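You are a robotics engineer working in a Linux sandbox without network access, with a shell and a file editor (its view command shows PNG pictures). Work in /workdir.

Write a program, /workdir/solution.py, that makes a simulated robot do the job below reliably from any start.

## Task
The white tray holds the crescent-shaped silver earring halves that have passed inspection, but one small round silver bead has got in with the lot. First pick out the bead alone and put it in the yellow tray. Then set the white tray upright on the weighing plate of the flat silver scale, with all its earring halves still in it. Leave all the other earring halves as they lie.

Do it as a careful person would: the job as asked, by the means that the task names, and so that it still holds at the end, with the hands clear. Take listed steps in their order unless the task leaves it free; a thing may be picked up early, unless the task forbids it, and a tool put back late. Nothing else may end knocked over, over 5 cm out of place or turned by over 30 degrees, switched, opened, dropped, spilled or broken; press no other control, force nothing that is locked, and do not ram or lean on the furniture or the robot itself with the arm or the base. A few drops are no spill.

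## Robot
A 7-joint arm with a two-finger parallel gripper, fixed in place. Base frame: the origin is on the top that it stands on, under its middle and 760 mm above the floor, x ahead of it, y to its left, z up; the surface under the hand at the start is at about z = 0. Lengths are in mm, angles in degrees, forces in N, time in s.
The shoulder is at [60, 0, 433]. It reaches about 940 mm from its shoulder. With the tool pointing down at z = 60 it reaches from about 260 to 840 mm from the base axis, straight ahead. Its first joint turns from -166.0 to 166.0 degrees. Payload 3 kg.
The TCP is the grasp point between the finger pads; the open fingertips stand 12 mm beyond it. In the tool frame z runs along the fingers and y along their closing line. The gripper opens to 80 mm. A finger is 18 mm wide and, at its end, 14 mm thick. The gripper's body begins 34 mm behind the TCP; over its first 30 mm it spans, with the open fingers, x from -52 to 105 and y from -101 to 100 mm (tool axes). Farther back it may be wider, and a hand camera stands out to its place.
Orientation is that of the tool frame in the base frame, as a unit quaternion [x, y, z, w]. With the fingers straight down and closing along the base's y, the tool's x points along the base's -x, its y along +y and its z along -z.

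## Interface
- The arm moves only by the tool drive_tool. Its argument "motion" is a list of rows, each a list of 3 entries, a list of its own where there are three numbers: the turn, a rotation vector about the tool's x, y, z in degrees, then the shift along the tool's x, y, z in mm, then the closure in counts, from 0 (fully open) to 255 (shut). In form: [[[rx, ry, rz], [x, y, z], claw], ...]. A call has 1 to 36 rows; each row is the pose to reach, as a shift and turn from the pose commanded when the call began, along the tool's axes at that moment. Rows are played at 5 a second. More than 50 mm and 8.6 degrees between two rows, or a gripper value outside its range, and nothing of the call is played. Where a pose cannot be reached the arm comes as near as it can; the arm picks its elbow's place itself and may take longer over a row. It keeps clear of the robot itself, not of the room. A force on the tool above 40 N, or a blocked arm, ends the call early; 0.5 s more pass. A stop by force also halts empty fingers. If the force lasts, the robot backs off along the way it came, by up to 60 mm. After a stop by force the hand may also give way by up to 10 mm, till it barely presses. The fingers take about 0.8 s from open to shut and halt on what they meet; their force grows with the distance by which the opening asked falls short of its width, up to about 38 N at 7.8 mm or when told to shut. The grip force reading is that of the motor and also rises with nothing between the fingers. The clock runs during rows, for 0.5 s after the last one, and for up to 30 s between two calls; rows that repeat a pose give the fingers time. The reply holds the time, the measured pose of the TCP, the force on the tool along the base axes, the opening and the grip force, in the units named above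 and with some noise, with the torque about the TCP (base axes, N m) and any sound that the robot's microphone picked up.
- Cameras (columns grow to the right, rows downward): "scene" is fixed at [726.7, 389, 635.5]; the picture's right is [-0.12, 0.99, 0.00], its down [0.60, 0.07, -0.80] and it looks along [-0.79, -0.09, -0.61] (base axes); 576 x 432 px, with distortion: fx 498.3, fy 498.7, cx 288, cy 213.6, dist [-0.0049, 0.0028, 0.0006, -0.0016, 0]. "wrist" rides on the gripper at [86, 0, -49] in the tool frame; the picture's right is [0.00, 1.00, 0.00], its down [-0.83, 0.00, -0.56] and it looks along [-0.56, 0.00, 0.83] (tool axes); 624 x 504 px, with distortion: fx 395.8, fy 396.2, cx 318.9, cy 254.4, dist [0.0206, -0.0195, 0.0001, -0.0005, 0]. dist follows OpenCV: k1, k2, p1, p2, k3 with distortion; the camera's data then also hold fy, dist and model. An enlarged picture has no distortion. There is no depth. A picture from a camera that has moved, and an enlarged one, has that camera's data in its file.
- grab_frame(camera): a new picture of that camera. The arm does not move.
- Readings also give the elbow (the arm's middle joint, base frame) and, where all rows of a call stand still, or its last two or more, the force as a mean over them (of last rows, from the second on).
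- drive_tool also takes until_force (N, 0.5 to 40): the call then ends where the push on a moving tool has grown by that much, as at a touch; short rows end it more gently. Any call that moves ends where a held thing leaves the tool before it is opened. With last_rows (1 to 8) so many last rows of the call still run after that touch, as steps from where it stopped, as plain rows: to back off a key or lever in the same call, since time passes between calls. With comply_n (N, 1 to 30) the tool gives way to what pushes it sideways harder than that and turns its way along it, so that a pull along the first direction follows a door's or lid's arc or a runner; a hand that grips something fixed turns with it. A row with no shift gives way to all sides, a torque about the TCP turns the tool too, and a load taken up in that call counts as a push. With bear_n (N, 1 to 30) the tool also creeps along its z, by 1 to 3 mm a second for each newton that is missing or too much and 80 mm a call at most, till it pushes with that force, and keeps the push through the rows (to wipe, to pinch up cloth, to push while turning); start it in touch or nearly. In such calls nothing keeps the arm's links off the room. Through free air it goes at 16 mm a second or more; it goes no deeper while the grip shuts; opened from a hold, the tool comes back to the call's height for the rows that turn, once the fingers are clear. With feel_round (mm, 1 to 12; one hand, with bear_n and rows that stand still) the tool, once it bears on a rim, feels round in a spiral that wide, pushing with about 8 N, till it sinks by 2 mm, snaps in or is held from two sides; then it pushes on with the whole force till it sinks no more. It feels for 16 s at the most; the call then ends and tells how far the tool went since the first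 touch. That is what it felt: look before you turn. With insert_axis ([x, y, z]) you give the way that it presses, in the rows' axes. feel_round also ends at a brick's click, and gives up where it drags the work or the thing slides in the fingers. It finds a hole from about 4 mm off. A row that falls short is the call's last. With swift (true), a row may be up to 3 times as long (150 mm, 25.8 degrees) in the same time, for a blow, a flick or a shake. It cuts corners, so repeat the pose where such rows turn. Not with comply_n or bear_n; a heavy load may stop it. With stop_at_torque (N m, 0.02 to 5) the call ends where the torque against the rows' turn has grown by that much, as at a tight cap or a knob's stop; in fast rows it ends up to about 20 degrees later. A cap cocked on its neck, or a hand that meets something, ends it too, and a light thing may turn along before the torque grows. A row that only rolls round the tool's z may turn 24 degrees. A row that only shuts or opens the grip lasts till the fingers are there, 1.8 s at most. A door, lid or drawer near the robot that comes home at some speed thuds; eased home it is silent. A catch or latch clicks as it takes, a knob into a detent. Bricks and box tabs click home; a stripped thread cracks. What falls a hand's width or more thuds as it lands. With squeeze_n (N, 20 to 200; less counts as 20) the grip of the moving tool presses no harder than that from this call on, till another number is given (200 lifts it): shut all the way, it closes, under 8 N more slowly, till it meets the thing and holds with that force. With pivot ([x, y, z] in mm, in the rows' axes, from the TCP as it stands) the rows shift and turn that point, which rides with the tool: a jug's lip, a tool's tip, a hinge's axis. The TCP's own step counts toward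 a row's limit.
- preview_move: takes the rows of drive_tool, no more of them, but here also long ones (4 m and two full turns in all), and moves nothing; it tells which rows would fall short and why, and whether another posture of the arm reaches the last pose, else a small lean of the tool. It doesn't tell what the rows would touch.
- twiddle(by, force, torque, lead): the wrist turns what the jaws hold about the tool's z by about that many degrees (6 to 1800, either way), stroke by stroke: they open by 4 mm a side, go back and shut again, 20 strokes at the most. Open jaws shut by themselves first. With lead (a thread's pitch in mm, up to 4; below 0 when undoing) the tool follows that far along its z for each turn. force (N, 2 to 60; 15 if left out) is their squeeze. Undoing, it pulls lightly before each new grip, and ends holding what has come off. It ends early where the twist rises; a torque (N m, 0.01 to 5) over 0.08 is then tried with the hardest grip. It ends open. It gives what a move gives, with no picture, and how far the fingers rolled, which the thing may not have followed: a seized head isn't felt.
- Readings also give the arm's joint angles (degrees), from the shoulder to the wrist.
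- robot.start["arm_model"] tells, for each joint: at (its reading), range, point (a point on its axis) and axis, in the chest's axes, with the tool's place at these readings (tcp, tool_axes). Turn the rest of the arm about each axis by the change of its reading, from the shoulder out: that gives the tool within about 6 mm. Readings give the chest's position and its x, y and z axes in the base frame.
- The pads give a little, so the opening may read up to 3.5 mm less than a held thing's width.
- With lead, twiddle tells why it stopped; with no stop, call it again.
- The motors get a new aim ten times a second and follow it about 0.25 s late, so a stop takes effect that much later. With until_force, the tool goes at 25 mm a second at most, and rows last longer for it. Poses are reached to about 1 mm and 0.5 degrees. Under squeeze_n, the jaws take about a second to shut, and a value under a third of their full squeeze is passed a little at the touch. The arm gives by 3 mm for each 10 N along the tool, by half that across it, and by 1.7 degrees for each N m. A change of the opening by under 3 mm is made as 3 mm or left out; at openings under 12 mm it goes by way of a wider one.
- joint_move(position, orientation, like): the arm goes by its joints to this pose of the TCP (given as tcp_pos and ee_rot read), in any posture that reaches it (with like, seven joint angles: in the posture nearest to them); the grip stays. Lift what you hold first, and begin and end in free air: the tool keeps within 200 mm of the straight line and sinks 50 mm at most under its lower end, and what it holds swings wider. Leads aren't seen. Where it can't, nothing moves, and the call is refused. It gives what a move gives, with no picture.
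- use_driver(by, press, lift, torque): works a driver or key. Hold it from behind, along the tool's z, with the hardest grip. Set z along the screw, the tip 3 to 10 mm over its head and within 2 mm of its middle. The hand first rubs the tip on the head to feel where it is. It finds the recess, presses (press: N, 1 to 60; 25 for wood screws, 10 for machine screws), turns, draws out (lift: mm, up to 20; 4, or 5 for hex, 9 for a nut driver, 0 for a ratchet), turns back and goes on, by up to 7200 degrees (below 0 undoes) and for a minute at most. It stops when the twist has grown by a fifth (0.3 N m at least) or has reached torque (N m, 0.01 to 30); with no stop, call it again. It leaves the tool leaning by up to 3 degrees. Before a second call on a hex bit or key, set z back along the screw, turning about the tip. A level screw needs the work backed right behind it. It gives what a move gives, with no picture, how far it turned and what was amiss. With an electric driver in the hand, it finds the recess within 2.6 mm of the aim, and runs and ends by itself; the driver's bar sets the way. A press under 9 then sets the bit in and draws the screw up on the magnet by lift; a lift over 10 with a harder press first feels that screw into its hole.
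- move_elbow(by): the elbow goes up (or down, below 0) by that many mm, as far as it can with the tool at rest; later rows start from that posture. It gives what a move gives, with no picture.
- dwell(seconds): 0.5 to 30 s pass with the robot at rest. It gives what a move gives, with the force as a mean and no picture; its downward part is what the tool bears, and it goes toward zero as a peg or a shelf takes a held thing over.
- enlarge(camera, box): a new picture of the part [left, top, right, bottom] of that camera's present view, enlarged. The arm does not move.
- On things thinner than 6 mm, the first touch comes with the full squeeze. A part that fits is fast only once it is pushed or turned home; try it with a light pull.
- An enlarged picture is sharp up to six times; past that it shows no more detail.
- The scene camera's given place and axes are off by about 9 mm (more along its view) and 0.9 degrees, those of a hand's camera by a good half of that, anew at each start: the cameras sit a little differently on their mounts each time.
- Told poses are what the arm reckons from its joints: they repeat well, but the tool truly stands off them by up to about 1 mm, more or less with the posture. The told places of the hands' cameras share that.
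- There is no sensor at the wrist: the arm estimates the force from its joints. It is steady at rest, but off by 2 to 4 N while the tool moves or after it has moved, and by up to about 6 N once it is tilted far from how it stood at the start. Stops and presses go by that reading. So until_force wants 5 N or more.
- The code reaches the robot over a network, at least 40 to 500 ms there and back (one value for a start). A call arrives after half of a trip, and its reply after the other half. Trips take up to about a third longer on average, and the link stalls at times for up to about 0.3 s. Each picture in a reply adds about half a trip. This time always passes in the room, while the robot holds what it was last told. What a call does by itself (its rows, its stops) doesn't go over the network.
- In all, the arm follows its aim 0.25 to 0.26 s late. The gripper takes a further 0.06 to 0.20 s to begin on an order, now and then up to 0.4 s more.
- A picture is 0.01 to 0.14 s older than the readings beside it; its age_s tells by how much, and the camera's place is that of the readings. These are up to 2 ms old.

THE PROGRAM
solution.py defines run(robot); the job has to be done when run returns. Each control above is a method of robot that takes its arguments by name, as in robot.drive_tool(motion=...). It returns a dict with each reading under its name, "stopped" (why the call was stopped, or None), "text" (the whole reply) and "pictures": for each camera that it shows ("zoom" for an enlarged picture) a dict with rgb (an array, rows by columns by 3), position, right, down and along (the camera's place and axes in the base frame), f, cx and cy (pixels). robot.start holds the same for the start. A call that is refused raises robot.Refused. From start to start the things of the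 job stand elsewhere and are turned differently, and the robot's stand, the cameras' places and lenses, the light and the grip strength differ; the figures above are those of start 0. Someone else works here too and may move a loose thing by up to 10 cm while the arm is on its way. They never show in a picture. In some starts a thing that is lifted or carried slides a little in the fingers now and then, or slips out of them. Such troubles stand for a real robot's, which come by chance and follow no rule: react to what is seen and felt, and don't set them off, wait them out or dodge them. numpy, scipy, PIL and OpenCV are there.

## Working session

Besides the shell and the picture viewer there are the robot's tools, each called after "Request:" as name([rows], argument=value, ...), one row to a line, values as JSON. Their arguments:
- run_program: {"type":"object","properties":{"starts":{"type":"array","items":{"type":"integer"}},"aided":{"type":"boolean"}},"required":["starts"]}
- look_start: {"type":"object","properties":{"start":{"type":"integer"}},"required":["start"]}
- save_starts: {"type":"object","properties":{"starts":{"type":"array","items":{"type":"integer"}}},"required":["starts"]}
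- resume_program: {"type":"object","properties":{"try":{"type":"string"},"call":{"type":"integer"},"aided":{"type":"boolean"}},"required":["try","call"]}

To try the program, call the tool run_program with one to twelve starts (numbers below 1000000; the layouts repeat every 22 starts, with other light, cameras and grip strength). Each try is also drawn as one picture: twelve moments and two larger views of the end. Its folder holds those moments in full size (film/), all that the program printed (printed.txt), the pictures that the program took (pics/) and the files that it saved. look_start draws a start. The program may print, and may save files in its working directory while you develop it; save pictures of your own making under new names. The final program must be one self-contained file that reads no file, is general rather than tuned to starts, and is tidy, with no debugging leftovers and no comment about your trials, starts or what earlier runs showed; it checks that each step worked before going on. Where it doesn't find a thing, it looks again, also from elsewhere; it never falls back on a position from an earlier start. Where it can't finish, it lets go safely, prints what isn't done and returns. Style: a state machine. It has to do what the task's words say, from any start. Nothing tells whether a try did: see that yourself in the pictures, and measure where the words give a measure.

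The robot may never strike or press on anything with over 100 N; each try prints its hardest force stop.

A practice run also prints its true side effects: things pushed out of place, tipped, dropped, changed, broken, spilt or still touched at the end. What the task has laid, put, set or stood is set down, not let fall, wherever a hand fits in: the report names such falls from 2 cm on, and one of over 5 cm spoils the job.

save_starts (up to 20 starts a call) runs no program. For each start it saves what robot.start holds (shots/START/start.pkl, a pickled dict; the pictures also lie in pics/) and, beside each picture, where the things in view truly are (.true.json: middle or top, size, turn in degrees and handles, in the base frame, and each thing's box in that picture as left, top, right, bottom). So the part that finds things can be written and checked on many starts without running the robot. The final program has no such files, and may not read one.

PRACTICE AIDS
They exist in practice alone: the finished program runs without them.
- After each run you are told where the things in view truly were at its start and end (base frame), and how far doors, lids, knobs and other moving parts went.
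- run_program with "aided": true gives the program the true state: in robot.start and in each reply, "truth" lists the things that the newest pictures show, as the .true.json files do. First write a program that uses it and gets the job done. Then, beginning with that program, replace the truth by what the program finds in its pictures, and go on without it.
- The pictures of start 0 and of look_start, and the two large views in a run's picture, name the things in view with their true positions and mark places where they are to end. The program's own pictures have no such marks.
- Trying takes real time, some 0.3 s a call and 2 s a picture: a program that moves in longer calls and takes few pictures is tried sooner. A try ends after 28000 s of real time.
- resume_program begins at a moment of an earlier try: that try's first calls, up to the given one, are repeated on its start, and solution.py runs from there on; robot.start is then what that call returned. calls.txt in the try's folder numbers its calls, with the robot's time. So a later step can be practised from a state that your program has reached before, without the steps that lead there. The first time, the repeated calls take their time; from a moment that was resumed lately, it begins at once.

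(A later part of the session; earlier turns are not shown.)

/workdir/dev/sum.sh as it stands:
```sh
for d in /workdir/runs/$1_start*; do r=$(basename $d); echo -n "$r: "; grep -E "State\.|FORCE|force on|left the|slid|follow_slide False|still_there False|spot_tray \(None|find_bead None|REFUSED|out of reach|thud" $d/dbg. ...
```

Request:
run_program(starts=[199,208,209,210,211,212,220,221,224,242])

```text
start 199: the program ran to its end; ended at 73 s after 56 calls; force stops 0; side effects: none; picture: runs/042_start199/film.png
truly, at the start (base frame, mm): silver bead middle [62.0, 318.0, 9.0], turned 90.0 degrees; bent parts tray middle [68.0, 484.0, 10.0], turned -85.0 degrees; good parts tray middle [65.0, 315.0, 10.0], turned 93.0 degrees; bench scale pan top [247.0, 384.0, 18.0], turned 92.0 degrees; bent drawer middle [200.0, 742.0, 178.0], slid to 0.0 (shut 0.0, open 105.0); recast drawer middle [105.0, 742.0, 178.0], slid to 0.0 (shut 0.0, open 105.0); parts shovel middle [179.0, 579.0, 7.0], turned 22.0 degrees; bench scale middle [265.0, 385.0, 9.0], turned 92.0 degrees; beads drawer middle [200.0, 742.0, 126.0], slid to 0.0 (shut 0.0, open 105.0); samples drawer middle [105.0, 742.0, 126.0], slid to 0.0 (shut 0.0, open 105.0); rose drawer middle [295.0, 742.0, 178.0], slid to 0.0 (shut 0.0, open 105.0); bench scale tare button middle [349.0, 443.0, 19.0], slid to -0.0 (shut 0.0, open 2.0); steel weighing dish middle [325.0, 530.0, 15.0], turned 90.0 degrees; set-aside earring half middle [80.0, 278.0, 5.0], turned 90.0 degrees; small parts chest middle [200.0, 746.0, 108.0], turned 0.0 degrees; rings drawer middle [295.0, 742.0, 126.0], slid to 0.0 (shut 0.0, open 105.0)
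truly, at the end (base frame, mm): silver bead middle [67.0, 484.0, 9.0], turned 89.0 degrees; bent parts tray middle [68.0, 484.0, 10.0], turned -85.0 degrees; good parts tray middle [247.0, 386.0, 28.0], turned 2.0 degrees; bench scale pan top [247.0, 384.0, 18.0], turned 92.0 degrees; bench scale tare button middle [349.0, 443.0, 19.0], slid to -0.0 (shut 0.0, open 2.0); set-aside earring half middle [279.0, 411.0, 23.0], turned -141.0 degrees; steel weighing dish middle [325.0, 530.0, 15.0], turned 90.0 degrees; bench scale middle [265.0, 385.0, 9.0], turned 92.0 degrees; set-aside earring half middle [220.0, 415.0, 23.0], turned 149.0 degrees; set-aside earring half middle [207.0, 395.0, 23.0], turned 68.0 degrees; set-aside earring half middle [210.0, 371.0, 23.0], turned -1.0 degrees; rose drawer middle [295.0, 742.0, 178.0], slid to 0.0 (shut 0.0, open 105.0); tweezers leaf middle [302.0, 269.0, 4.0], turned to -0.0 degrees (shut 0.0, open 6.0); steel tweezers middle [293.0, 264.0, 4.0], turned 168.0 degrees; rings drawer middle [295.0, 742.0, 126.0], slid to 0.0 (shut 0.0, open 105.0); bent drawer middle [200.0, 742.0, 178.0], slid to 0.0 (shut 0.0, open 105.0)
truly, parts that move: bent drawer slides from 0 (shut) to 105 (open) mm: 0 at the start, 0 to 0 on the way, 0 at the end; recast drawer slides from 0 (shut) to 105 (open) mm: 0 at the start, 0 to 0 on the way, 0 at the end; beads drawer slides from 0 (shut) to 105 (open) mm: 0 at the start, 0 to 0 on the way, 0 at the end; samples drawer slides from 0 (shut) to 105 (open) mm: 0 at the start, 0 to 0 on the way, 0 at the end; rose drawer slides from 0 (shut) to 105 (open) mm: 0 at the start, 0 to 0 on the way, 0 at the end; bench scale tare button slides from 0 (shut) to 2 (open) mm: -0 at the start, -0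 to -0 on the way, -0 at the end; rings drawer slides from 0 (shut) to 105 (open) mm: 0 at the start, 0 to 0 on the way, 0 at the end; gold drawer slides from 0 (shut) to 105 (open) mm: 0 at the start, 0 to 0 on the way, 0 at the end
Done.

start 208: the program ran to its end; ended at 70 s after 54 calls; force stops 0; side effects: none; picture: runs/042_start208/film.png
truly, at the start (base frame, mm): silver bead middle [304.0, 216.0, 9.0], turned 45.0 degrees; bent parts tray middle [389.0, 304.0, 10.0], turned 43.0 degrees; good parts tray middle [304.0, 212.0, 10.0], turned 48.0 degrees; bench scale pan top [482.0, 132.0, 18.0], turned 47.0 degrees; set-aside earring half middle [308.0, 253.0, 5.0], turned -95.0 degrees; magnifying glass middle [364.0, 442.0, 9.0], turned 60.0 degrees; broken parts tray middle [230.0, 286.0, 10.0], turned 41.0 degrees; set-aside earring half middle [289.0, 175.0, 5.0], turned 45.0 degrees; parts shovel middle [572.0, 318.0, 7.0], turned -23.0 degrees; recast drawer middle [635.0, 486.0, 178.0], slid to 0.0 (shut 0.0, open 105.0); samples drawer middle [635.0, 486.0, 126.0], slid to 0.0 (shut 0.0, open 105.0); bench scale middle [495.0, 120.0, 9.0], turned 47.0 degrees; lid middle [520.0, 583.0, 51.0], turned 49.0 degrees; gold drawer middle [635.0, 486.0, 74.0], slid to 0.0 (shut 0.0, open 105.0); beads drawer middle [702.0, 419.0, 126.0], slid to 0.0 (shut 0.0, open 105.0); packing box middle [520.0, 583.0, 26.0], turned 49.0 degrees
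truly, at the end (base frame, mm): silver bead middle [389.0, 303.0, 9.0], turned 42.0 degrees; bent parts tray middle [389.0, 304.0, 10.0], turned 43.0 degrees; good parts tray middle [483.0, 135.0, 28.0], turned 47.0 degrees; bench scale pan top [482.0, 132.0, 18.0], turned 47.0 degrees; bench scale tare button middle [595.0, 102.0, 19.0], slid to -0.0 (shut 0.0, open 2.0); steel weighing dish middle [640.0, 180.0, 15.0], turned 45.0 degrees; set-aside earring half middle [467.0, 98.0, 23.0], turned 44.0 degrees; bench scale middle [495.0, 120.0, 9.0], turned 47.0 degrees; set-aside earring half middle [487.0, 175.0, 23.0], turned -96.0 degrees; set-aside earring half middle [448.0, 112.0, 23.0], turned 114.0 degrees; set-aside earring half middle [442.0, 136.0, 23.0], turned -166.0 degrees; tweezers leaf middle [439.0, 12.0, 4.0], turned to -0.0 degrees (shut 0.0, open 6.0); steel tweezers middle [430.0, 15.0, 4.0], turned 123.0 degrees; parts shovel middle [572.0, 318.0, 7.0], turned -23.0 degrees; seconds drawer middle [769.0, 351.0, 74.0], slid to 0.0 (shut 0.0, open 105.0); rejected broken earring half middle [364.0, -81.0, 1.0], turned -115.0 degrees
truly, parts that move: recast drawer slides from 0 (shut) to 105 (open) mm: 0 at the start, 0 to 0 on the way, 0 at the end; samples drawer slides from 0 (shut) to 105 (open) mm: 0 at the start, 0 to 0 on the way, 0 at the end; gold drawer slides from 0 (shut) to 105 (open) mm: 0 at the start, 0 to 0 on the way, 0 at the end; beads drawer slides from 0 (shut) to 105 (open) mm: 0 at the start, 0 to 0 on the way, 0 at the end; bench scale tare button slides from 0 (shut) to 2 (open) mm: -0 at the start, -0 to -0 on the way, -0 at the end; tweezers leaf turns from 0 (shut) to 6 (open) degrees: -0 at the start, -0 to -0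 on the way, -0 at the end; plated drawer slides from 0 (shut) to 105 (open) mm: 0 at the start, 0 to 0 on the way, 0 at the end; seconds drawer slides from 0 (shut) to 105 (open) mm: 0 at the start, 0 to 0 on the way, 0 at the end
Done.

start 209: the program ran to its end; ended at 87 s after 62 calls; force stops 0; side effects: none; picture: runs/042_start209/film.png
truly, at the start (base frame, mm): silver bead middle [269.0, 181.0, 9.0], turned 45.0 degrees; bent parts tray middle [354.0, 269.0, 10.0], turned 43.0 degrees; good parts tray middle [269.0, 177.0, 10.0], turned 48.0 degrees; bench scale pan top [446.0, 97.0, 18.0], turned 47.0 degrees; recast drawer middle [599.0, 451.0, 178.0], slid to 0.0 (shut 0.0, open 105.0); bent drawer middle [666.0, 383.0, 178.0], slid to 0.0 (shut 0.0, open 105.0); sample earring half middle [568.0, 443.0, 117.0], turned -135.0 degrees; samples drawer middle [599.0, 451.0, 126.0], slid to 0.0 (shut 0.0, open 105.0); beads drawer middle [666.0, 383.0, 126.0], slid to 0.0 (shut 0.0, open 105.0); rose drawer middle [734.0, 316.0, 178.0], slid to 0.0 (shut 0.0, open 105.0); small parts chest middle [669.0, 386.0, 108.0], turned -45.0 degrees; gold drawer middle [599.0, 451.0, 74.0], slid to 0.0 (shut 0.0, open 105.0); parts shovel middle [536.0, 283.0, 7.0], turned -23.0 degrees; black drawer middle [666.0, 383.0, 74.0], slid to 0.0 (shut 0.0, open 105.0); rings drawer middle [734.0, 316.0, 126.0], slid to 0.0 (shut 0.0, open 105.0); plated drawer middle [599.0, 451.0, 22.0], slid to 0.0 (shut 0.0, open 105.0)
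truly, at the end (base frame, mm): silver bead middle [353.0, 267.0, 9.0], turned 49.0 degrees; bent parts tray middle [354.0, 269.0, 10.0], turned 43.0 degrees; good parts tray middle [447.0, 98.0, 28.0], turned 47.0 degrees; bench scale pan top [446.0, 97.0, 18.0], turned 47.0 degrees; bench scale tare button middle [560.0, 66.0, 19.0], slid to -0.0 (shut 0.0, open 2.0); steel weighing dish middle [605.0, 145.0, 15.0], turned 45.0 degrees; set-aside earring half middle [431.0, 62.0, 23.0], turned 44.0 degrees; bench scale middle [460.0, 85.0, 9.0], turned 47.0 degrees; set-aside earring half middle [451.0, 139.0, 23.0], turned -96.0 degrees; set-aside earring half middle [412.0, 76.0, 23.0], turned 114.0 degrees; set-aside earring half middle [406.0, 100.0, 23.0], turned -166.0 degrees; tweezers leaf middle [404.0, -23.0, 4.0], turned to -0.0 degrees (shut 0.0, open 6.0); steel tweezers middle [394.0, -20.0, 4.0], turned 123.0 degrees; rose drawer middle [734.0, 316.0, 178.0], slid to 0.0 (shut 0.0, open 105.0); rings drawer middle [734.0, 316.0, 126.0], slid to 0.0 (shut 0.0, open 105.0); parts shovel middle [536.0, 283.0, 7.0], turned -23.0 degrees
truly, parts that move: recast drawer slides from 0 (shut) to 105 (open) mm: 0 at the start, 0 to 0 on the way, 0 at the end; bent drawer slides from 0 (shut) to 105 (open) mm: 0 at the start, 0 to 0 on the way, 0 at the end; samples drawer slides from 0 (shut) to 105 (open) mm: 0 at the start, 0 to 0 on the way, 0 at the end; beads drawer slides from 0 (shut) to 105 (open) mm: 0 at the start, 0 to 0 on the way, 0 at the end; rose drawer slides from 0 (shut) to 105 (open) mm: 0 at the start, 0 to 0 on the way, 0 at the end; gold drawer slides from 0 (shut) to 105 (open) mm: 0 at the start, 0 to 0 on the way, 0 at the end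; black drawer slides from 0 (shut) to 105 (open) mm: 0 at the start, 0 to 0 on the way, 0 at the end; rings drawer slides from 0 (shut) to 105 (open) mm: 0 at the start, 0 to 0 on the way, 0 at the end
Done.

start 210: the program ran to its end; ended at 74 s after 56 calls; force stops 0; side effects: none; picture: runs/042_start210/film.png
truly, at the start (base frame, mm): silver bead middle [304.0, 216.0, 9.0], turned 45.0 degrees; bent parts tray middle [389.0, 304.0, 10.0], turned 43.0 degrees; good parts tray middle [304.0, 212.0, 10.0], turned 48.0 degrees; bench scale pan top [482.0, 132.0, 18.0], turned 47.0 degrees; tweezers leaf middle [439.0, 12.0, 4.0], turned to -0.0 degrees (shut 0.0, open 6.0); steel tweezers middle [430.0, 15.0, 4.0], turned 123.0 degrees; bench scale middle [495.0, 120.0, 9.0], turned 47.0 degrees; bench scale tare button middle [595.0, 102.0, 19.0], slid to -0.0 (shut 0.0, open 2.0); steel weighing dish middle [640.0, 180.0, 15.0], turned 45.0 degrees
truly, at the end (base frame, mm): silver bead middle [389.0, 303.0, 9.0], turned 45.0 degrees; bent parts tray middle [389.0, 304.0, 10.0], turned 43.0 degrees; good parts tray middle [483.0, 132.0, 28.0], turned 47.0 degrees; bench scale pan top [482.0, 132.0, 18.0], turned 47.0 degrees; bench scale tare button middle [595.0, 102.0, 19.0], slid to -0.0 (shut 0.0, open 2.0); steel weighing dish middle [640.0, 180.0, 15.0], turned 45.0 degrees; set-aside earring half middle [467.0, 95.0, 23.0], turned 44.0 degrees; bench scale middle [495.0, 120.0, 9.0], turned 47.0 degrees; set-aside earring half middle [487.0, 173.0, 23.0], turned -96.0 degrees; set-aside earring half middle [448.0, 110.0, 23.0], turned 114.0 degrees; set-aside earring half middle [442.0, 134.0, 23.0], turned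 -166.0 degrees; tweezers leaf middle [439.0, 12.0, 4.0], turned to -0.0 degrees (shut 0.0, open 6.0); steel tweezers middle [430.0, 15.0, 4.0], turned 123.0 degrees; parts shovel middle [572.0, 318.0, 7.0], turned -23.0 degrees; rejected broken earring half middle [364.0, -81.0, 1.0], turned -115.0 degrees; small parts chest middle [704.0, 421.0, 108.0], turned -45.0 degrees
truly, parts that move: tweezers leaf turns from 0 (shut) to 6 (open) degrees: -0 at the start, -0 to -0 on the way, -0 at the end; bench scale tare button slides from 0 (shut) to 2 (open) mm: -0 at the start, -0 to -0 on the way, -0 at the end; samples drawer slides from 0 (shut) to 105 (open) mm: 0 at the start, 0 to 0 on the way, 0 at the end; gold drawer slides from 0 (shut) to 105 (open) mm: 0 at the start, 0 to 0 on the way, 0 at the end; black drawer slides from 0 (shut) to 105 (open) mm: 0 at the start, 0 to 0 on the way, 0 at the end; seconds drawer slides from 0 (shut) to 105 (open) mm: 0 at the start, 0 to 0 on the way, 0 at the end; plated drawer slides from 0 (shut) to 105 (open) mm: 0 at the start, 0 to 0 on the way, 0 at the end; returns drawer slides from 0 (shut) to 105 (open) mm: 0 at the start, 0 to 0 on the way, 0 at the end
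Done.

start 211: the program ran to its end; ended at 75 s after 56 calls; force stops 0; side effects: none; picture: runs/042_start211/film.png
truly, at the start (base frame, mm): silver bead middle [269.0, 181.0, 9.0], turned 45.0 degrees; bent parts tray middle [354.0, 269.0, 10.0], turned 43.0 degrees; good parts tray middle [269.0, 177.0, 10.0], turned 48.0 degrees; bench scale pan top [446.0, 97.0, 18.0], turned 47.0 degrees; bench scale tare button middle [560.0, 66.0, 19.0], slid to -0.0 (shut 0.0, open 2.0); steel weighing dish middle [605.0, 145.0, 15.0], turned 45.0 degrees; bench scale middle [460.0, 85.0, 9.0], turned 47.0 degrees; tweezers leaf middle [404.0, -23.0, 4.0], turned to -0.0 degrees (shut 0.0, open 6.0); steel tweezers middle [394.0, -20.0, 4.0], turned 123.0 degrees; parts shovel middle [536.0, 283.0, 7.0], turned -23.0 degrees; rings drawer middle [734.0, 316.0, 126.0], slid to 0.0 (shut 0.0, open 105.0); seconds drawer middle [734.0, 316.0, 74.0], slid to 0.0 (shut 0.0, open 105.0); beads drawer middle [666.0, 383.0, 126.0], slid to 0.0 (shut 0.0, open 105.0); copper ring middle [709.0, 321.0, 13.0], turned -25.0 degrees; small parts chest middle [669.0, 386.0, 108.0], turned -45.0 degrees; copper drawer middle [734.0, 316.0, 22.0], slid to 0.0 (shut 0.0, open 105.0)
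truly, at the end (base frame, mm): silver bead middle [355.0, 264.0, 9.0], turned 46.0 degrees; bent parts tray middle [353.0, 269.0, 10.0], turned 43.0 degrees; good parts tray middle [448.0, 99.0, 28.0], turned 47.0 degrees; bench scale pan top [446.0, 97.0, 18.0], turned 47.0 degrees; bench scale tare button middle [560.0, 66.0, 19.0], slid to -0.0 (shut 0.0, open 2.0); steel weighing dish middle [605.0, 145.0, 15.0], turned 45.0 degrees; set-aside earring half middle [431.0, 62.0, 23.0], turned 44.0 degrees; bench scale middle [460.0, 85.0, 9.0], turned 47.0 degrees; set-aside earring half middle [452.0, 139.0, 23.0], turned -96.0 degrees; set-aside earring half middle [413.0, 76.0, 23.0], turned 114.0 degrees; set-aside earring half middle [408.0, 99.0, 23.0], turned -166.0 degrees; tweezers leaf middle [404.0, -23.0, 4.0], turned to -0.0 degrees (shut 0.0, open 6.0); steel tweezers middle [394.0, -20.0, 4.0], turned 123.0 degrees; parts shovel middle [536.0, 283.0, 7.0], turned -23.0 degrees; seconds drawer middle [734.0, 316.0, 74.0], slid to 0.0 (shut 0.0, open 105.0); beads drawer middle [666.0, 383.0, 126.0], slid to 0.0 (shut 0.0, open 105.0)
truly, parts that move: bench scale tare button slides from 0 (shut) to 2 (open) mm: -0 at the start, -0 to -0 on the way, -0 at the end; tweezers leaf turns from 0 (shut) to 6 (open) degrees: -0 at the start, -0 to -0 on the way, -0 at the end; rings drawer slides from 0 (shut) to 105 (open) mm: 0 at the start, 0 to 0 on the way, 0 at the end; seconds drawer slides from 0 (shut) to 105 (open) mm: 0 at the start, 0 to 0 on the way, 0 at the end; beads drawer slides from 0 (shut) to 105 (open) mm: 0 at the start, 0 to 0 on the way, 0 at the end; copper drawer slides from 0 (shut) to 105 (open) mm: 0 at the start, 0 to 0 on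 the way, 0 at the end; recast drawer slides from 0 (shut) to 105 (open) mm: 0 at the start, 0 to 0 on the way, 0 at the end; black drawer slides from 0 (shut) to 105 (open) mm: 0 at the start, 0 to 0 on the way, 0 at the end
Done.

start 212: the program ran to its end; ended at 81 s after 56 calls; force stops 0; side effects: none; picture: runs/042_start212/film.png
truly, at the start (base frame, mm): silver bead middle [304.0, 216.0, 9.0], turned 45.0 degrees; bent parts tray middle [389.0, 304.0, 10.0], turned 43.0 degrees; good parts tray middle [304.0, 212.0, 10.0], turned 48.0 degrees; bench scale pan top [482.0, 132.0, 18.0], turned 47.0 degrees; recast drawer middle [634.0, 486.0, 178.0], slid to 0.0 (shut 0.0, open 105.0); magnifying glass middle [364.0, 442.0, 9.0], turned 60.0 degrees; samples drawer middle [634.0, 486.0, 126.0], slid to 0.0 (shut 0.0, open 105.0); set-aside earring half middle [308.0, 253.0, 5.0], turned -95.0 degrees; bent drawer middle [702.0, 419.0, 178.0], slid to 0.0 (shut 0.0, open 105.0); parts shovel middle [572.0, 318.0, 7.0], turned -23.0 degrees; gold drawer middle [634.0, 486.0, 74.0], slid to 0.0 (shut 0.0, open 105.0); lid middle [520.0, 583.0, 51.0], turned 49.0 degrees; broken parts tray middle [230.0, 286.0, 10.0], turned 41.0 degrees; beads drawer middle [702.0, 419.0, 126.0], slid to 0.0 (shut 0.0, open 105.0); set-aside earring half middle [289.0, 175.0, 5.0], turned 45.0 degrees; set-aside earring half middle [270.0, 189.0, 5.0], turned 115.0 degrees
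truly, at the end (base frame, mm): silver bead middle [389.0, 304.0, 9.0], turned 44.0 degrees; bent parts tray middle [389.0, 304.0, 10.0], turned 43.0 degrees; good parts tray middle [483.0, 134.0, 28.0], turned 47.0 degrees; bench scale pan top [482.0, 132.0, 18.0], turned 47.0 degrees; bench scale tare button middle [595.0, 102.0, 19.0], slid to -0.0 (shut 0.0, open 2.0); steel weighing dish middle [640.0, 180.0, 15.0], turned 45.0 degrees; set-aside earring half middle [467.0, 97.0, 23.0], turned 44.0 degrees; bench scale middle [495.0, 120.0, 9.0], turned 47.0 degrees; set-aside earring half middle [487.0, 175.0, 23.0], turned -96.0 degrees; set-aside earring half middle [448.0, 112.0, 23.0], turned 114.0 degrees; set-aside earring half middle [442.0, 135.0, 23.0], turned -166.0 degrees; tweezers leaf middle [439.0, 12.0, 4.0], turned to -0.0 degrees (shut 0.0, open 6.0); steel tweezers middle [430.0, 15.0, 4.0], turned 123.0 degrees; parts shovel middle [572.0, 318.0, 7.0], turned -23.0 degrees; seconds drawer middle [769.0, 352.0, 74.0], slid to 0.0 (shut 0.0, open 105.0); rejected broken earring half middle [364.0, -81.0, 1.0], turned -115.0 degrees
truly, parts that move: recast drawer slides from 0 (shut) to 105 (open) mm: 0 at the start, 0 to 0 on the way, 0 at the end; samples drawer slides from 0 (shut) to 105 (open) mm: 0 at the start, 0 to 0 on the way, 0 at the end; bent drawer slides from 0 (shut) to 105 (open) mm: 0 at the start, 0 to 0 on the way, 0 at the end; gold drawer slides from 0 (shut) to 105 (open) mm: 0 at the start, 0 to 0 on the way, 0 at the end; beads drawer slides from 0 (shut) to 105 (open) mm: 0 at the start, 0 to 0 on the way, 0 at the end; rose drawer slides from 0 (shut) to 105 (open) mm: 0 at the start, 0 to 0 on the way, 0 at the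 end; bench scale tare button slides from 0 (shut) to 2 (open) mm: -0 at the start, -0 to -0 on the way, -0 at the end; tweezers leaf turns from 0 (shut) to 6 (open) degrees: -0 at the start, -0 to -0 on the way, -0 at the end
Done.

start 220: the program ran to its end; ended at 85 s after 69 calls; force stops 0; side effects: none; picture: runs/042_start220/film.png
truly, at the start (base frame, mm): silver bead middle [62.0, 318.0, 9.0], turned 90.0 degrees; bent parts tray middle [83.0, 460.0, 10.0], turned 94.0 degrees; good parts tray middle [65.0, 315.0, 10.0], turned 93.0 degrees; bench scale pan top [247.0, 384.0, 18.0], turned 92.0 degrees; bench scale tare button middle [349.0, 443.0, 19.0], slid to -0.0 (shut 0.0, open 2.0); bench scale middle [265.0, 385.0, 9.0], turned 92.0 degrees; tweezers leaf middle [302.0, 269.0, 4.0], turned to -0.0 degrees (shut 0.0, open 6.0); steel tweezers middle [293.0, 264.0, 4.0], turned 168.0 degrees; steel weighing dish middle [325.0, 530.0, 15.0], turned 90.0 degrees; rejected broken earring half middle [315.0, 150.0, 1.0], turned -70.0 degrees; rejected broken earring half middle [308.0, 142.0, 1.0], turned -140.0 degrees; rejected broken earring half middle [313.0, 135.0, 1.0], turned 90.0 degrees; rejected broken earring half middle [318.0, 132.0, 2.0], turned 137.0 degrees; parts shovel middle [179.0, 579.0, 7.0], turned 22.0 degrees; small parts chest middle [200.0, 746.0, 108.0], turned 0.0 degrees; recast drawer middle [105.0, 742.0, 178.0], slid to 0.0 (shut 0.0, open 105.0)
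truly, at the end (base frame, mm): silver bead middle [81.0, 463.0, 9.0], turned 87.0 degrees; bent parts tray middle [83.0, 460.0, 10.0], turned 94.0 degrees; good parts tray middle [248.0, 386.0, 28.0], turned 2.0 degrees; bench scale pan top [247.0, 384.0, 18.0], turned 92.0 degrees; bench scale tare button middle [349.0, 443.0, 19.0], slid to -0.0 (shut 0.0, open 2.0); set-aside earring half middle [280.0, 412.0, 23.0], turned -141.0 degrees; steel weighing dish middle [325.0, 530.0, 15.0], turned 90.0 degrees; bench scale middle [265.0, 385.0, 9.0], turned 92.0 degrees; set-aside earring half middle [220.0, 416.0, 23.0], turned 149.0 degrees; set-aside earring half middle [208.0, 395.0, 23.0], turned 69.0 degrees; set-aside earring half middle [212.0, 371.0, 23.0], turned -1.0 degrees; tweezers leaf middle [302.0, 269.0, 4.0], turned to -0.0 degrees (shut 0.0, open 6.0); steel tweezers middle [293.0, 264.0, 4.0], turned 168.0 degrees; parts shovel middle [179.0, 579.0, 7.0], turned 22.0 degrees; seconds drawer middle [295.0, 742.0, 74.0], slid to 0.0 (shut 0.0, open 105.0); beads drawer middle [200.0, 742.0, 126.0], slid to 0.0 (shut 0.0, open 105.0)
truly, parts that move: bench scale tare button slides from 0 (shut) to 2 (open) mm: -0 at the start, -0 to -0 on the way, -0 at the end; tweezers leaf turns from 0 (shut) to 6 (open) degrees: -0 at the start, -0 to -0 on the way, -0 at the end; recast drawer slides from 0 (shut) to 105 (open) mm: 0 at the start, 0 to 0 on the way, 0 at the end; samples drawer slides from 0 (shut) to 105 (open) mm: 0 at the start, 0 to 0 on the way, 0 at the end; gold drawer slides from 0 (shut) to 105 (open) mm: 0 at the start, 0 to 0 on the way, 0 at the end; bent drawer slides from 0 (shut) to 105 (open) mm: 0 at the start, 0 to 0 on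 the way, 0 at the end; beads drawer slides from 0 (shut) to 105 (open) mm: 0 at the start, 0 to 0 on the way, 0 at the end; black drawer slides from 0 (shut) to 105 (open) mm: 0 at the start, 0 to 0 on the way, 0 at the end
Done.

start 221: the program ran to its end; ended at 72 s after 57 calls; force stops 0; side effects: none; picture: runs/042_start221/film.png
truly, at the start (base frame, mm): silver bead middle [62.0, 318.0, 9.0], turned 90.0 degrees; bent parts tray middle [68.0, 484.0, 10.0], turned -85.0 degrees; good parts tray middle [65.0, 315.0, 10.0], turned 93.0 degrees; bench scale pan top [247.0, 384.0, 18.0], turned 92.0 degrees; magnifying glass middle [-55.0, 520.0, 9.0], turned 105.0 degrees; broken parts tray middle [-40.0, 315.0, 10.0], turned 86.0 degrees; set-aside earring half middle [38.0, 346.0, 5.0], turned -50.0 degrees; lid middle [-45.0, 730.0, 51.0], turned 94.0 degrees; recast drawer middle [105.0, 742.0, 178.0], slid to 0.0 (shut 0.0, open 105.0); set-aside earring half middle [57.0, 275.0, 5.0], turned 160.0 degrees; packing box middle [-45.0, 730.0, 26.0], turned 94.0 degrees; set-aside earring half middle [80.0, 278.0, 5.0], turned 90.0 degrees; samples drawer middle [105.0, 742.0, 126.0], slid to 0.0 (shut 0.0, open 105.0); gold drawer middle [105.0, 742.0, 74.0], slid to 0.0 (shut 0.0, open 105.0); parts shovel middle [179.0, 579.0, 7.0], turned 22.0 degrees; bent drawer middle [200.0, 742.0, 178.0], slid to 0.0 (shut 0.0, open 105.0)
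truly, at the end (base frame, mm): silver bead middle [68.0, 484.0, 9.0], turned 87.0 degrees; bent parts tray middle [68.0, 484.0, 10.0], turned -85.0 degrees; good parts tray middle [247.0, 386.0, 28.0], turned 2.0 degrees; bench scale pan top [247.0, 384.0, 18.0], turned 92.0 degrees; bench scale tare button middle [349.0, 443.0, 19.0], slid to -0.0 (shut 0.0, open 2.0); set-aside earring half middle [279.0, 411.0, 23.0], turned -141.0 degrees; steel weighing dish middle [325.0, 530.0, 15.0], turned 90.0 degrees; bench scale middle [265.0, 385.0, 9.0], turned 92.0 degrees; set-aside earring half middle [219.0, 415.0, 23.0], turned 149.0 degrees; set-aside earring half middle [207.0, 394.0, 23.0], turned 69.0 degrees; set-aside earring half middle [210.0, 371.0, 23.0], turned -1.0 degrees; tweezers leaf middle [301.0, 269.0, 4.0], turned to -0.0 degrees (shut 0.0, open 6.0); steel tweezers middle [293.0, 264.0, 4.0], turned 168.0 degrees; parts shovel middle [179.0, 579.0, 7.0], turned 22.0 degrees; beads drawer middle [200.0, 742.0, 126.0], slid to 0.0 (shut 0.0, open 105.0); small parts chest middle [200.0, 746.0, 108.0], turned 0.0 degrees
truly, parts that move: recast drawer slides from 0 (shut) to 105 (open) mm: 0 at the start, 0 to 0 on the way, 0 at the end; samples drawer slides from 0 (shut) to 105 (open) mm: 0 at the start, 0 to 0 on the way, 0 at the end; gold drawer slides from 0 (shut) to 105 (open) mm: 0 at the start, 0 to 0 on the way, 0 at the end; bent drawer slides from 0 (shut) to 105 (open) mm: 0 at the start, 0 to 0 on the way, 0 at the end; beads drawer slides from 0 (shut) to 105 (open) mm: 0 at the start, 0 to 0 on the way, 0 at the end; tweezers leaf turns from 0 (shut) to 6 (open) degrees: -0 at the start, -0 to -0 on the way, -0 at the end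; bench scale tare button slides from 0 (shut) to 2 (open) mm: -0 at the start, -0 to -0 on the way, -0 at the end; plated drawer slides from 0 (shut) to 105 (open) mm: 0 at the start, 0 to 0 on the way, 0 at the end
Done.

start 224: the program ran to its end; ended at 66 s after 54 calls; force stops 0; side effects: none; picture: runs/042_start224/film.png
truly, at the start (base frame, mm): silver bead middle [181.0, -198.0, 9.0], turned -45.0 degrees; bent parts tray middle [273.0, -314.0, 10.0], turned 143.0 degrees; good parts tray middle [177.0, -198.0, 10.0], turned -42.0 degrees; bench scale pan top [97.0, -376.0, 18.0], turned -43.0 degrees; magnifying glass middle [407.0, -258.0, 9.0], turned -30.0 degrees; recast drawer middle [451.0, -528.0, 178.0], slid to 0.0 (shut 0.0, open 105.0); lid middle [548.0, -413.0, 51.0], turned -41.0 degrees; samples drawer middle [451.0, -528.0, 126.0], slid to 0.0 (shut 0.0, open 105.0); packing box middle [548.0, -413.0, 26.0], turned -41.0 degrees; gold drawer middle [451.0, -528.0, 74.0], slid to 0.0 (shut 0.0, open 105.0); gold-plated ring middle [433.0, -480.0, 13.0], turned 178.0 degrees; bent drawer middle [384.0, -595.0, 178.0], slid to 0.0 (shut 0.0, open 105.0); plated drawer middle [451.0, -528.0, 22.0], slid to 0.0 (shut 0.0, open 105.0); parts shovel middle [283.0, -466.0, 7.0], turned -113.0 degrees; beads drawer middle [384.0, -595.0, 126.0], slid to 0.0 (shut 0.0, open 105.0); broken parts tray middle [251.0, -124.0, 10.0], turned -49.0 degrees
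truly, at the end (base frame, mm): silver bead middle [273.0, -314.0, 9.0], turned -44.0 degrees; bent parts tray middle [273.0, -314.0, 10.0], turned 143.0 degrees; good parts tray middle [98.0, -378.0, 28.0], turned -133.0 degrees; bench scale pan top [97.0, -376.0, 18.0], turned -43.0 degrees; bench scale tare button middle [67.0, -489.0, 19.0], slid to -0.0 (shut 0.0, open 2.0); set-aside earring half middle [94.0, -419.0, 23.0], turned 84.0 degrees; bench scale middle [85.0, -389.0, 9.0], turned -43.0 degrees; steel weighing dish middle [145.0, -534.0, 15.0], turned -45.0 degrees; set-aside earring half middle [139.0, -379.0, 23.0], turned 14.0 degrees; set-aside earring half middle [114.0, -341.0, 23.0], turned -136.0 degrees; set-aside earring half middle [133.0, -356.0, 23.0], turned -66.0 degrees; tweezers leaf middle [-23.0, -333.0, 4.0], turned to -0.0 degrees (shut 0.0, open 6.0); steel tweezers middle [-20.0, -323.0, 4.0], turned 33.0 degrees; rings drawer middle [317.0, -663.0, 126.0], slid to 0.0 (shut 0.0, open 105.0); rejected broken earring half middle [-116.0, -258.0, 1.0], turned 155.0 degrees; parts shovel middle [283.0, -466.0, 7.0], turned -113.0 degrees
truly, parts that move: recast drawer slides from 0 (shut) to 105 (open) mm: 0 at the start, 0 to 0 on the way, 0 at the end; samples drawer slides from 0 (shut) to 105 (open) mm: 0 at the start, 0 to 0 on the way, 0 at the end; gold drawer slides from 0 (shut) to 105 (open) mm: 0 at the start, 0 to 0 on the way, 0 at the end; bent drawer slides from 0 (shut) to 105 (open) mm: 0 at the start, 0 to 0 on the way, 0 at the end; plated drawer slides from 0 (shut) to 105 (open) mm: 0 at the start, 0 to 0 on the way, 0 at the end; beads drawer slides from 0 (shut) to 105 (open) mm: 0 at the start, 0 to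 0 on the way, 0 at the end; bench scale tare button slides from 0 (shut) to 2 (open) mm: -0 at the start, -0 to -0 on the way, -0 at the end; tweezers leaf turns from 0 (shut) to 6 (open) degrees: -0 at the start, -0 to -0 on the way, -0 at the end
Done.

start 242: the program ran to its end; ended at 77 s after 66 calls; force stops 0; side effects: none; picture: runs/042_start242/film.png
truly, at the start (base frame, mm): silver bead middle [62.0, 318.0, 9.0], turned 90.0 degrees; bent parts tray middle [83.0, 460.0, 10.0], turned 94.0 degrees; good parts tray middle [65.0, 315.0, 10.0], turned 93.0 degrees; bench scale pan top [247.0, 384.0, 18.0], turned 92.0 degrees; bench scale middle [265.0, 385.0, 9.0], turned 92.0 degrees; tweezers leaf middle [301.0, 269.0, 4.0], turned to -0.0 degrees (shut 0.0, open 6.0); steel tweezers middle [293.0, 264.0, 4.0], turned 168.0 degrees; bench scale tare button middle [349.0, 443.0, 19.0], slid to -0.0 (shut 0.0, open 2.0); rejected broken earring half middle [315.0, 150.0, 1.0], turned -70.0 degrees; rejected broken earring half middle [308.0, 142.0, 1.0], turned -140.0 degrees; steel weighing dish middle [325.0, 530.0, 15.0], turned 90.0 degrees; rejected broken earring half middle [313.0, 135.0, 1.0], turned 90.0 degrees; rejected broken earring half middle [318.0, 132.0, 2.0], turned 137.0 degrees; rejected broken earring half middle [311.0, 124.0, 1.0], turned -170.0 degrees; rejected broken earring half middle [307.0, 119.0, 2.0], turned 13.0 degrees; parts shovel middle [179.0, 579.0, 7.0], turned 22.0 degrees
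truly, at the end (base frame, mm): silver bead middle [83.0, 460.0, 9.0], turned 92.0 degrees; bent parts tray middle [83.0, 460.0, 10.0], turned 94.0 degrees; good parts tray middle [247.0, 386.0, 28.0], turned 2.0 degrees; bench scale pan top [247.0, 384.0, 18.0], turned 92.0 degrees; bench scale tare button middle [349.0, 443.0, 19.0], slid to -0.0 (shut 0.0, open 2.0); set-aside earring half middle [279.0, 411.0, 23.0], turned -141.0 degrees; steel weighing dish middle [325.0, 530.0, 15.0], turned 90.0 degrees; bench scale middle [265.0, 385.0, 9.0], turned 92.0 degrees; set-aside earring half middle [220.0, 415.0, 23.0], turned 149.0 degrees; set-aside earring half middle [207.0, 394.0, 23.0], turned 69.0 degrees; set-aside earring half middle [210.0, 371.0, 23.0], turned -1.0 degrees; tweezers leaf middle [301.0, 269.0, 4.0], turned to -0.0 degrees (shut 0.0, open 6.0); steel tweezers middle [293.0, 264.0, 4.0], turned 168.0 degrees; parts shovel middle [179.0, 579.0, 7.0], turned 22.0 degrees; seconds drawer middle [295.0, 742.0, 74.0], slid to 0.0 (shut 0.0, open 105.0); small parts chest middle [200.0, 746.0, 108.0], turned 0.0 degrees
truly, parts that move: tweezers leaf turns from 0 (shut) to 6 (open) degrees: -0 at the start, -0 to -0 on the way, -0 at the end; bench scale tare button slides from 0 (shut) to 2 (open) mm: -0 at the start, -0 to -0 on the way, -0 at the end; recast drawer slides from 0 (shut) to 105 (open) mm: 0 at the start, 0 to 0 on the way, 0 at the end; bent drawer slides from 0 (shut) to 105 (open) mm: 0 at the start, 0 to 0 on the way, 0 at the end; black drawer slides from 0 (shut) to 105 (open) mm: 0 at the start, 0 to 0 on the way, 0 at the end; copper drawer slides from 0 (shut) to 105 (open) mm: 0 at the start, 0 to 0 on the way,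 0 at the end; seconds drawer slides from 0 (shut) to 105 (open) mm: 0 at the start, 0 to 0 on the way, 0 at the end
Done.
```

```bash
cd /workdir; sh dev/sum.sh 042
```

```text
042_start199: .. bead tray follow_slide True CHECK_TRAY DONE 
042_start208: .. bead tray follow_slide True F CHECK_TRAY DONE 
042_start209: .. PICK_BEAD find_bead None FIND_BEAD bead tray follow_slide True CHECK_TRAY DONE 
042_start210: .. bead tray follow_slide True CHECK_TRAY DONE 
042_start211: .. bead tray follow_slide True CHECK_TRAY DONE 
042_start212: .. bead tray follow_slide True CHECK_TRAY DONE 
042_start220: .. PICK_BEAD find_bead None FIND_BEAD bead tray follow_slide True CHECK_TRAY OOR OOR DONE 
042_start221: .. bead tray follow_slide True CHECK_TRAY DONE 
042_start224: .. bead tray follow_slide True F CHECK_TRAY DONE 
042_start242: .. PICK_BEAD find_bead None FIND_BEAD bead tray follow_slide True CHECK_TRAY DONE 
```

```bash
cd /workdir; for s in 209 220 242; do echo == $s; grep -n -B7 -A9 "find_bead None" runs/042_start$s/dbg.txt | cut -c1-150 | grep -E "find_bead|settled|drive"; done; echo; grep -B6 -A6 "out of reach" runs/042_start220/dbg.txt | cut -c1-220
```

```text
== 209
31- 22.4    settled P(267.7,176.7,0.0 h48.0 t0.0) 
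32- 22.4    find_bead [267.5, 181.0, 8.5] 
34- 22.4    find_bead State.PICK_BEAD 
36- 25.1 drive 3 [266.9, 180.6, 52.2] 1 [59, 38, -25, 164, -40, -24, -104] Fz 0.3 w 20.6  
38: 25.1    find_bead None 
40- 26.6 drive 2 [266.9, 180.9, 64.3] 1 [59, 34, -25, 165, -41, -22, -104] Fz -1.4 w 20.6  
41- 27.9 drive 3 [289.2, 177.4, 110.6] -2 [44, 19, -18, 167, -49, -7, -102] Fz -3.8 w 79.6  
45- 27.9    settled P(267.6,176.6,0.0 h48.0 t0.0) 
46- 27.9    find_bead [297.2, 186.3, 8.5] 
== 220
32- 21.4    settled P(65.2,315.4,0.0 h92.9 t0.0) 
33- 21.4    find_bead [62.0, 318.3, 8.5] 
35- 21.4    find_bead State.PICK_BEAD 
37- 23.4 drive 3 [62.3, 318.4, 52.2] 50 [101, 36, -20, 156, -48, -15, -98] Fz 0.8 w 19.8  
39: 23.4    find_bead None 
41- 24.6 drive 2 [62.3, 318.6, 64.6] 50 [100, 32, -19, 158, -50, -13, -98] Fz -1.3 w 19.8  
42- 25.8 drive 3 [79.9, 331.0, 110.3] 46 [74, 20, 1, 160, -50, 0, -102] Fz -0.9 w 80.1  
46- 25.8    settled P(65.0,315.3,0.0 h92.9 t0.0) 
47- 25.8    find_bead [69.4, 347.0, 8.5] 
== 242
32- 22.3    settled P(64.9,315.1,0.0 h92.8 t0.0) 
33- 22.3    find_bead [61.8, 317.9, 8.5] 
35- 22.3    find_bead State.PICK_BEAD 
37- 24.2 drive 3 [62.4, 317.5, 51.4] 50 [100, 36, -18, 157, -42, -16, -104] Fz -0.2 w 20.2  
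39: 24.2    find_bead None 
41- 25.4 drive 2 [62.5, 317.1, 64.8] 50 [99, 32, -18, 159, -44, -13, -104] Fz 0.2 w 20.2  
42- 26.6 drive 3 [78.2, 331.1, 109.9] 47 [79, 20, -2, 161, -40, -1, -109] Fz -0.4 w 80.1  
46- 26.6    settled P(64.9,315.0,0.0 h92.9 t0.0) 
47- 26.6    find_bead [74.9, 344.6, 8.5] 

 77.2 drive 4 [267.1, 393.9, 127.1] 22 [79, 42, -23, 111, -151, -33, 13] Fz -0.8 w 79.6  
 77.2  pic 27
 77.2  pic 28
 77.2    spot_tray (P(247.8,386.5,18.2 h1.8 t0.2) [136]) 
 77.2    settled P(247.6,386.4,18.0 h1.9 t0.0) 
 77.2    find_contents ([142] [191] [126] [158]) 
 78.5 drive 8 [277.8, 397.9, 141.4] 21 [71, 40, -14, 109, -163, -33, 24] Fz 0.0 w 79.6  [('out of reach, approached as far as the arm can', 'row 1 (row 1: joint 5, 6 at its end (1 is at the shoulder); short by 12.0 mm an
 79.5 drive 11 [276.7, 396.6, 155.5] 21 [72, 37, -15, 111, -163, -33, 25] Fz -0.6 w 79.6  [('out of reach, approached as far as the arm can', 'row 2 (row 2: joint 5, 6 at its end (1 is at the shoulder); short by 16.0 mm 
 84.3 joint 0 [410.6, 449.8, 289.4] 12 [48, 14, 4, 122, -1, 43, -139] Fz -0.9 w 79.6  
 85.3 drive 2 [398.1, 439.6, 290.7] 13 [48, 12, 4, 126, -1, 42, -139] Fz 0.1 w 79.6  
 85.3  pic 29
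 85.3    find_by_colour (0.95 P(260.4,380.5,0.0 h0.0 t0.0)) 
 85.3    fit_scale (1.00 P(265.7,386.0,0.0 h1.9 t0.0) [138]) 
 85.3    face_display P(265.7,386.0,0.0 h1.9 t0.0) 
```

```bash
cd /workdir; ls runs | wc -l; grep -l -iE "left the|leaves|slipped|thud|no longer" runs/*/dbg.txt runs/*/printed.txt runs/*/calls.txt 2>/dev/null; grep -h -iE "left the|leaves|slipped|thud|no longer" runs/*/dbg.txt | cut -c1-250 | head -20; for r in 036 037 038 041; do sh dev/sum.sh $r; done | cut -c1-220
```

```text
116
runs/006_start6/dbg.txt
runs/011_start10/dbg.txt
runs/011_start12/dbg.txt
runs/011_start6/dbg.txt
runs/018_start10/dbg.txt
runs/018_start3/dbg.txt
runs/007_start3/printed.txt
50.4 go [455.4 103.5  51. ] -43.0 -> [370.7, 160.6, 51.1] 19.7 [30, 34, -10, 154, -33, -9, -145] F [-1.8, 2.3, 0.4] w 0.0 30.0 stopped in row 6: the held thing left the tool; the commanded pose is now the measured one
    {'stopped in row 6': 'the held thing left the tool; the commanded pose is now the measured one'}
165.5 go [341.9 177.9  45.5] 48.0 -> [342.1, 177.2, 45.4] 48.0 [42, 38, -20, 152, -57, -14, -146] F [-1.6, 0.3, 0.0] w 0.0 12.7 stopped in row 7: the held thing left the tool; the commanded pose is now the measured one
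    {'stopped in row 7': 'the held thing left the tool; the commanded pose is now the measured one'}
254.6 go [342.  177.9  45.5] 48.0 -> [341.5, 178.0, 45.7] 48.0 [42, 38, -20, 152, -57, -15, -146] F [1.0, 0.4, 1.0] w 0.0 15.2 stopped in row 5: the held thing left the tool; the commanded pose is now the measured one
    {'stopped in row 5': 'the held thing left the tool; the commanded pose is now the measured one'}
89.9 go [342.  177.9  45.5] 48.0 -> [341.6, 177.2, 45.4] 48.4 [38, 36, -13, 156, -34, -13, -167] F [0.2, 2.4, -2.0] w 0.0 29.9 stopped in row 5: the held thing left the tool; the commanded pose is now the measured one
    {'stopped in row 5': 'the held thing left the tool; the commanded pose is now the measured one'}
197.8 play [424.9, 191.4, 38.1] [-1.1, 0.6, 0.0] 0.0 stopped in row 8: the held thing left the tool; the commanded pose is now the measured one
33.8 play [382.2, 156.3, 38.1] [-0.8, 2.4, -0.4] 0.0 stopped in row 8: the held thing left the tool; the commanded pose is now the measured one
036_start11: spot_tray (None [50]) .. PICK_BEAD PLACE_BEAD CHECK_BEAD find_bead None find_bead None FIND_BEAD find_bead None find_bead None find_bead None find_bead None find_bead None find_bead None PICK_BEAD MAKE_ROOM 
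036_start12: .. PICK_BEAD PLACE_BEAD CHECK_BEAD spot_tray (None [75]) find_bead None find_bead None FIND_BEAD find_bead None find_bead None find_bead None find_bead None find_bead None find_bead None bead tray follow_sli
036_start26: .. PICK_BEAD PLACE_BEAD CHECK_BEAD find_bead None find_bead None FIND_BEAD find_bead None find_bead None find_bead None spot_tray (None [71]) find_bead None find_bead None find_bead None bead tray follow_sli
037_start11: spot_tray (None [50]) .. PICK_BEAD PLACE_BEAD CHECK_BEAD spot_tray (None [82]) find_bead None find_bead None FIND_BEAD find_bead None find_bead None find_bead None find_bead None find_bead None find_bead Non
038_start1: .. PICK_BEAD PLACE_BEAD find_bead None bead tray follow_slide True CHECK_TRAY DONE 
038_start12: .. PICK_BEAD PLACE_BEAD bead tray follow_slide True F CHECK_TRAY DONE 
038_start23: joint_move REFUSED it found no way there; nothing moved move_ 0 [-177.5, 508.0, 419.7] -180 [11, -59, 80, 112, 58, 87, 77] Fz -0.3 w 80.1  [('out of reach, approached as far as the arm can', 'row 1')] joint_
038_start3: .. PICK_BEAD PLACE_BEAD PICK_BEAD MAKE_ROOM 
038_start4: .. PICK_BEAD PLACE_BEAD find_bead None bead tray follow_slide True F F CHECK_TRAY OOR OOR DONE 
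041_start198: .. bead tray follow_slide True F CHECK_TRAY DONE 
041_start199: CALIBRATE spot_tray (None [101]) SURVEY CALIBRATE spot_tray (None [101]) SURVEY CALIBRATE spot_tray (None [102]) SURVEY CALIBRATE spot_tray (None [101]) SURVEY CALIBRATE spot_tray (None [99]) SURVEY CALIBRA
041_start200: .. bead tray follow_slide True F F CHECK_TRAY DONE 
041_start201: .. bead tray follow_slide True CHECK_TRAY DONE 
041_start202: .. bead tray follow_slide True CHECK_TRAY DONE 
041_start203: .. PICK_BEAD PLACE_BEAD F CHECK_BEAD FIND_SCALE tray follow_slide True F CHECK_TRAY DONE 
041_start204: .. bead tray follow_slide True CHECK_TRAY DONE 
041_start205: .. PICK_BEAD F PLACE_BEAD CHECK_BEAD FIND_SCALE tray follow_slide True CHECK_TRAY DONE 
041_start206: .. bead tray follow_slide True CHECK_TRAY DONE 
041_start207: .. PICK_BEAD PLACE_BEAD F CHECK_BEAD FIND_SCALE tray follow_slide True CHECK_TRAY DONE 
```

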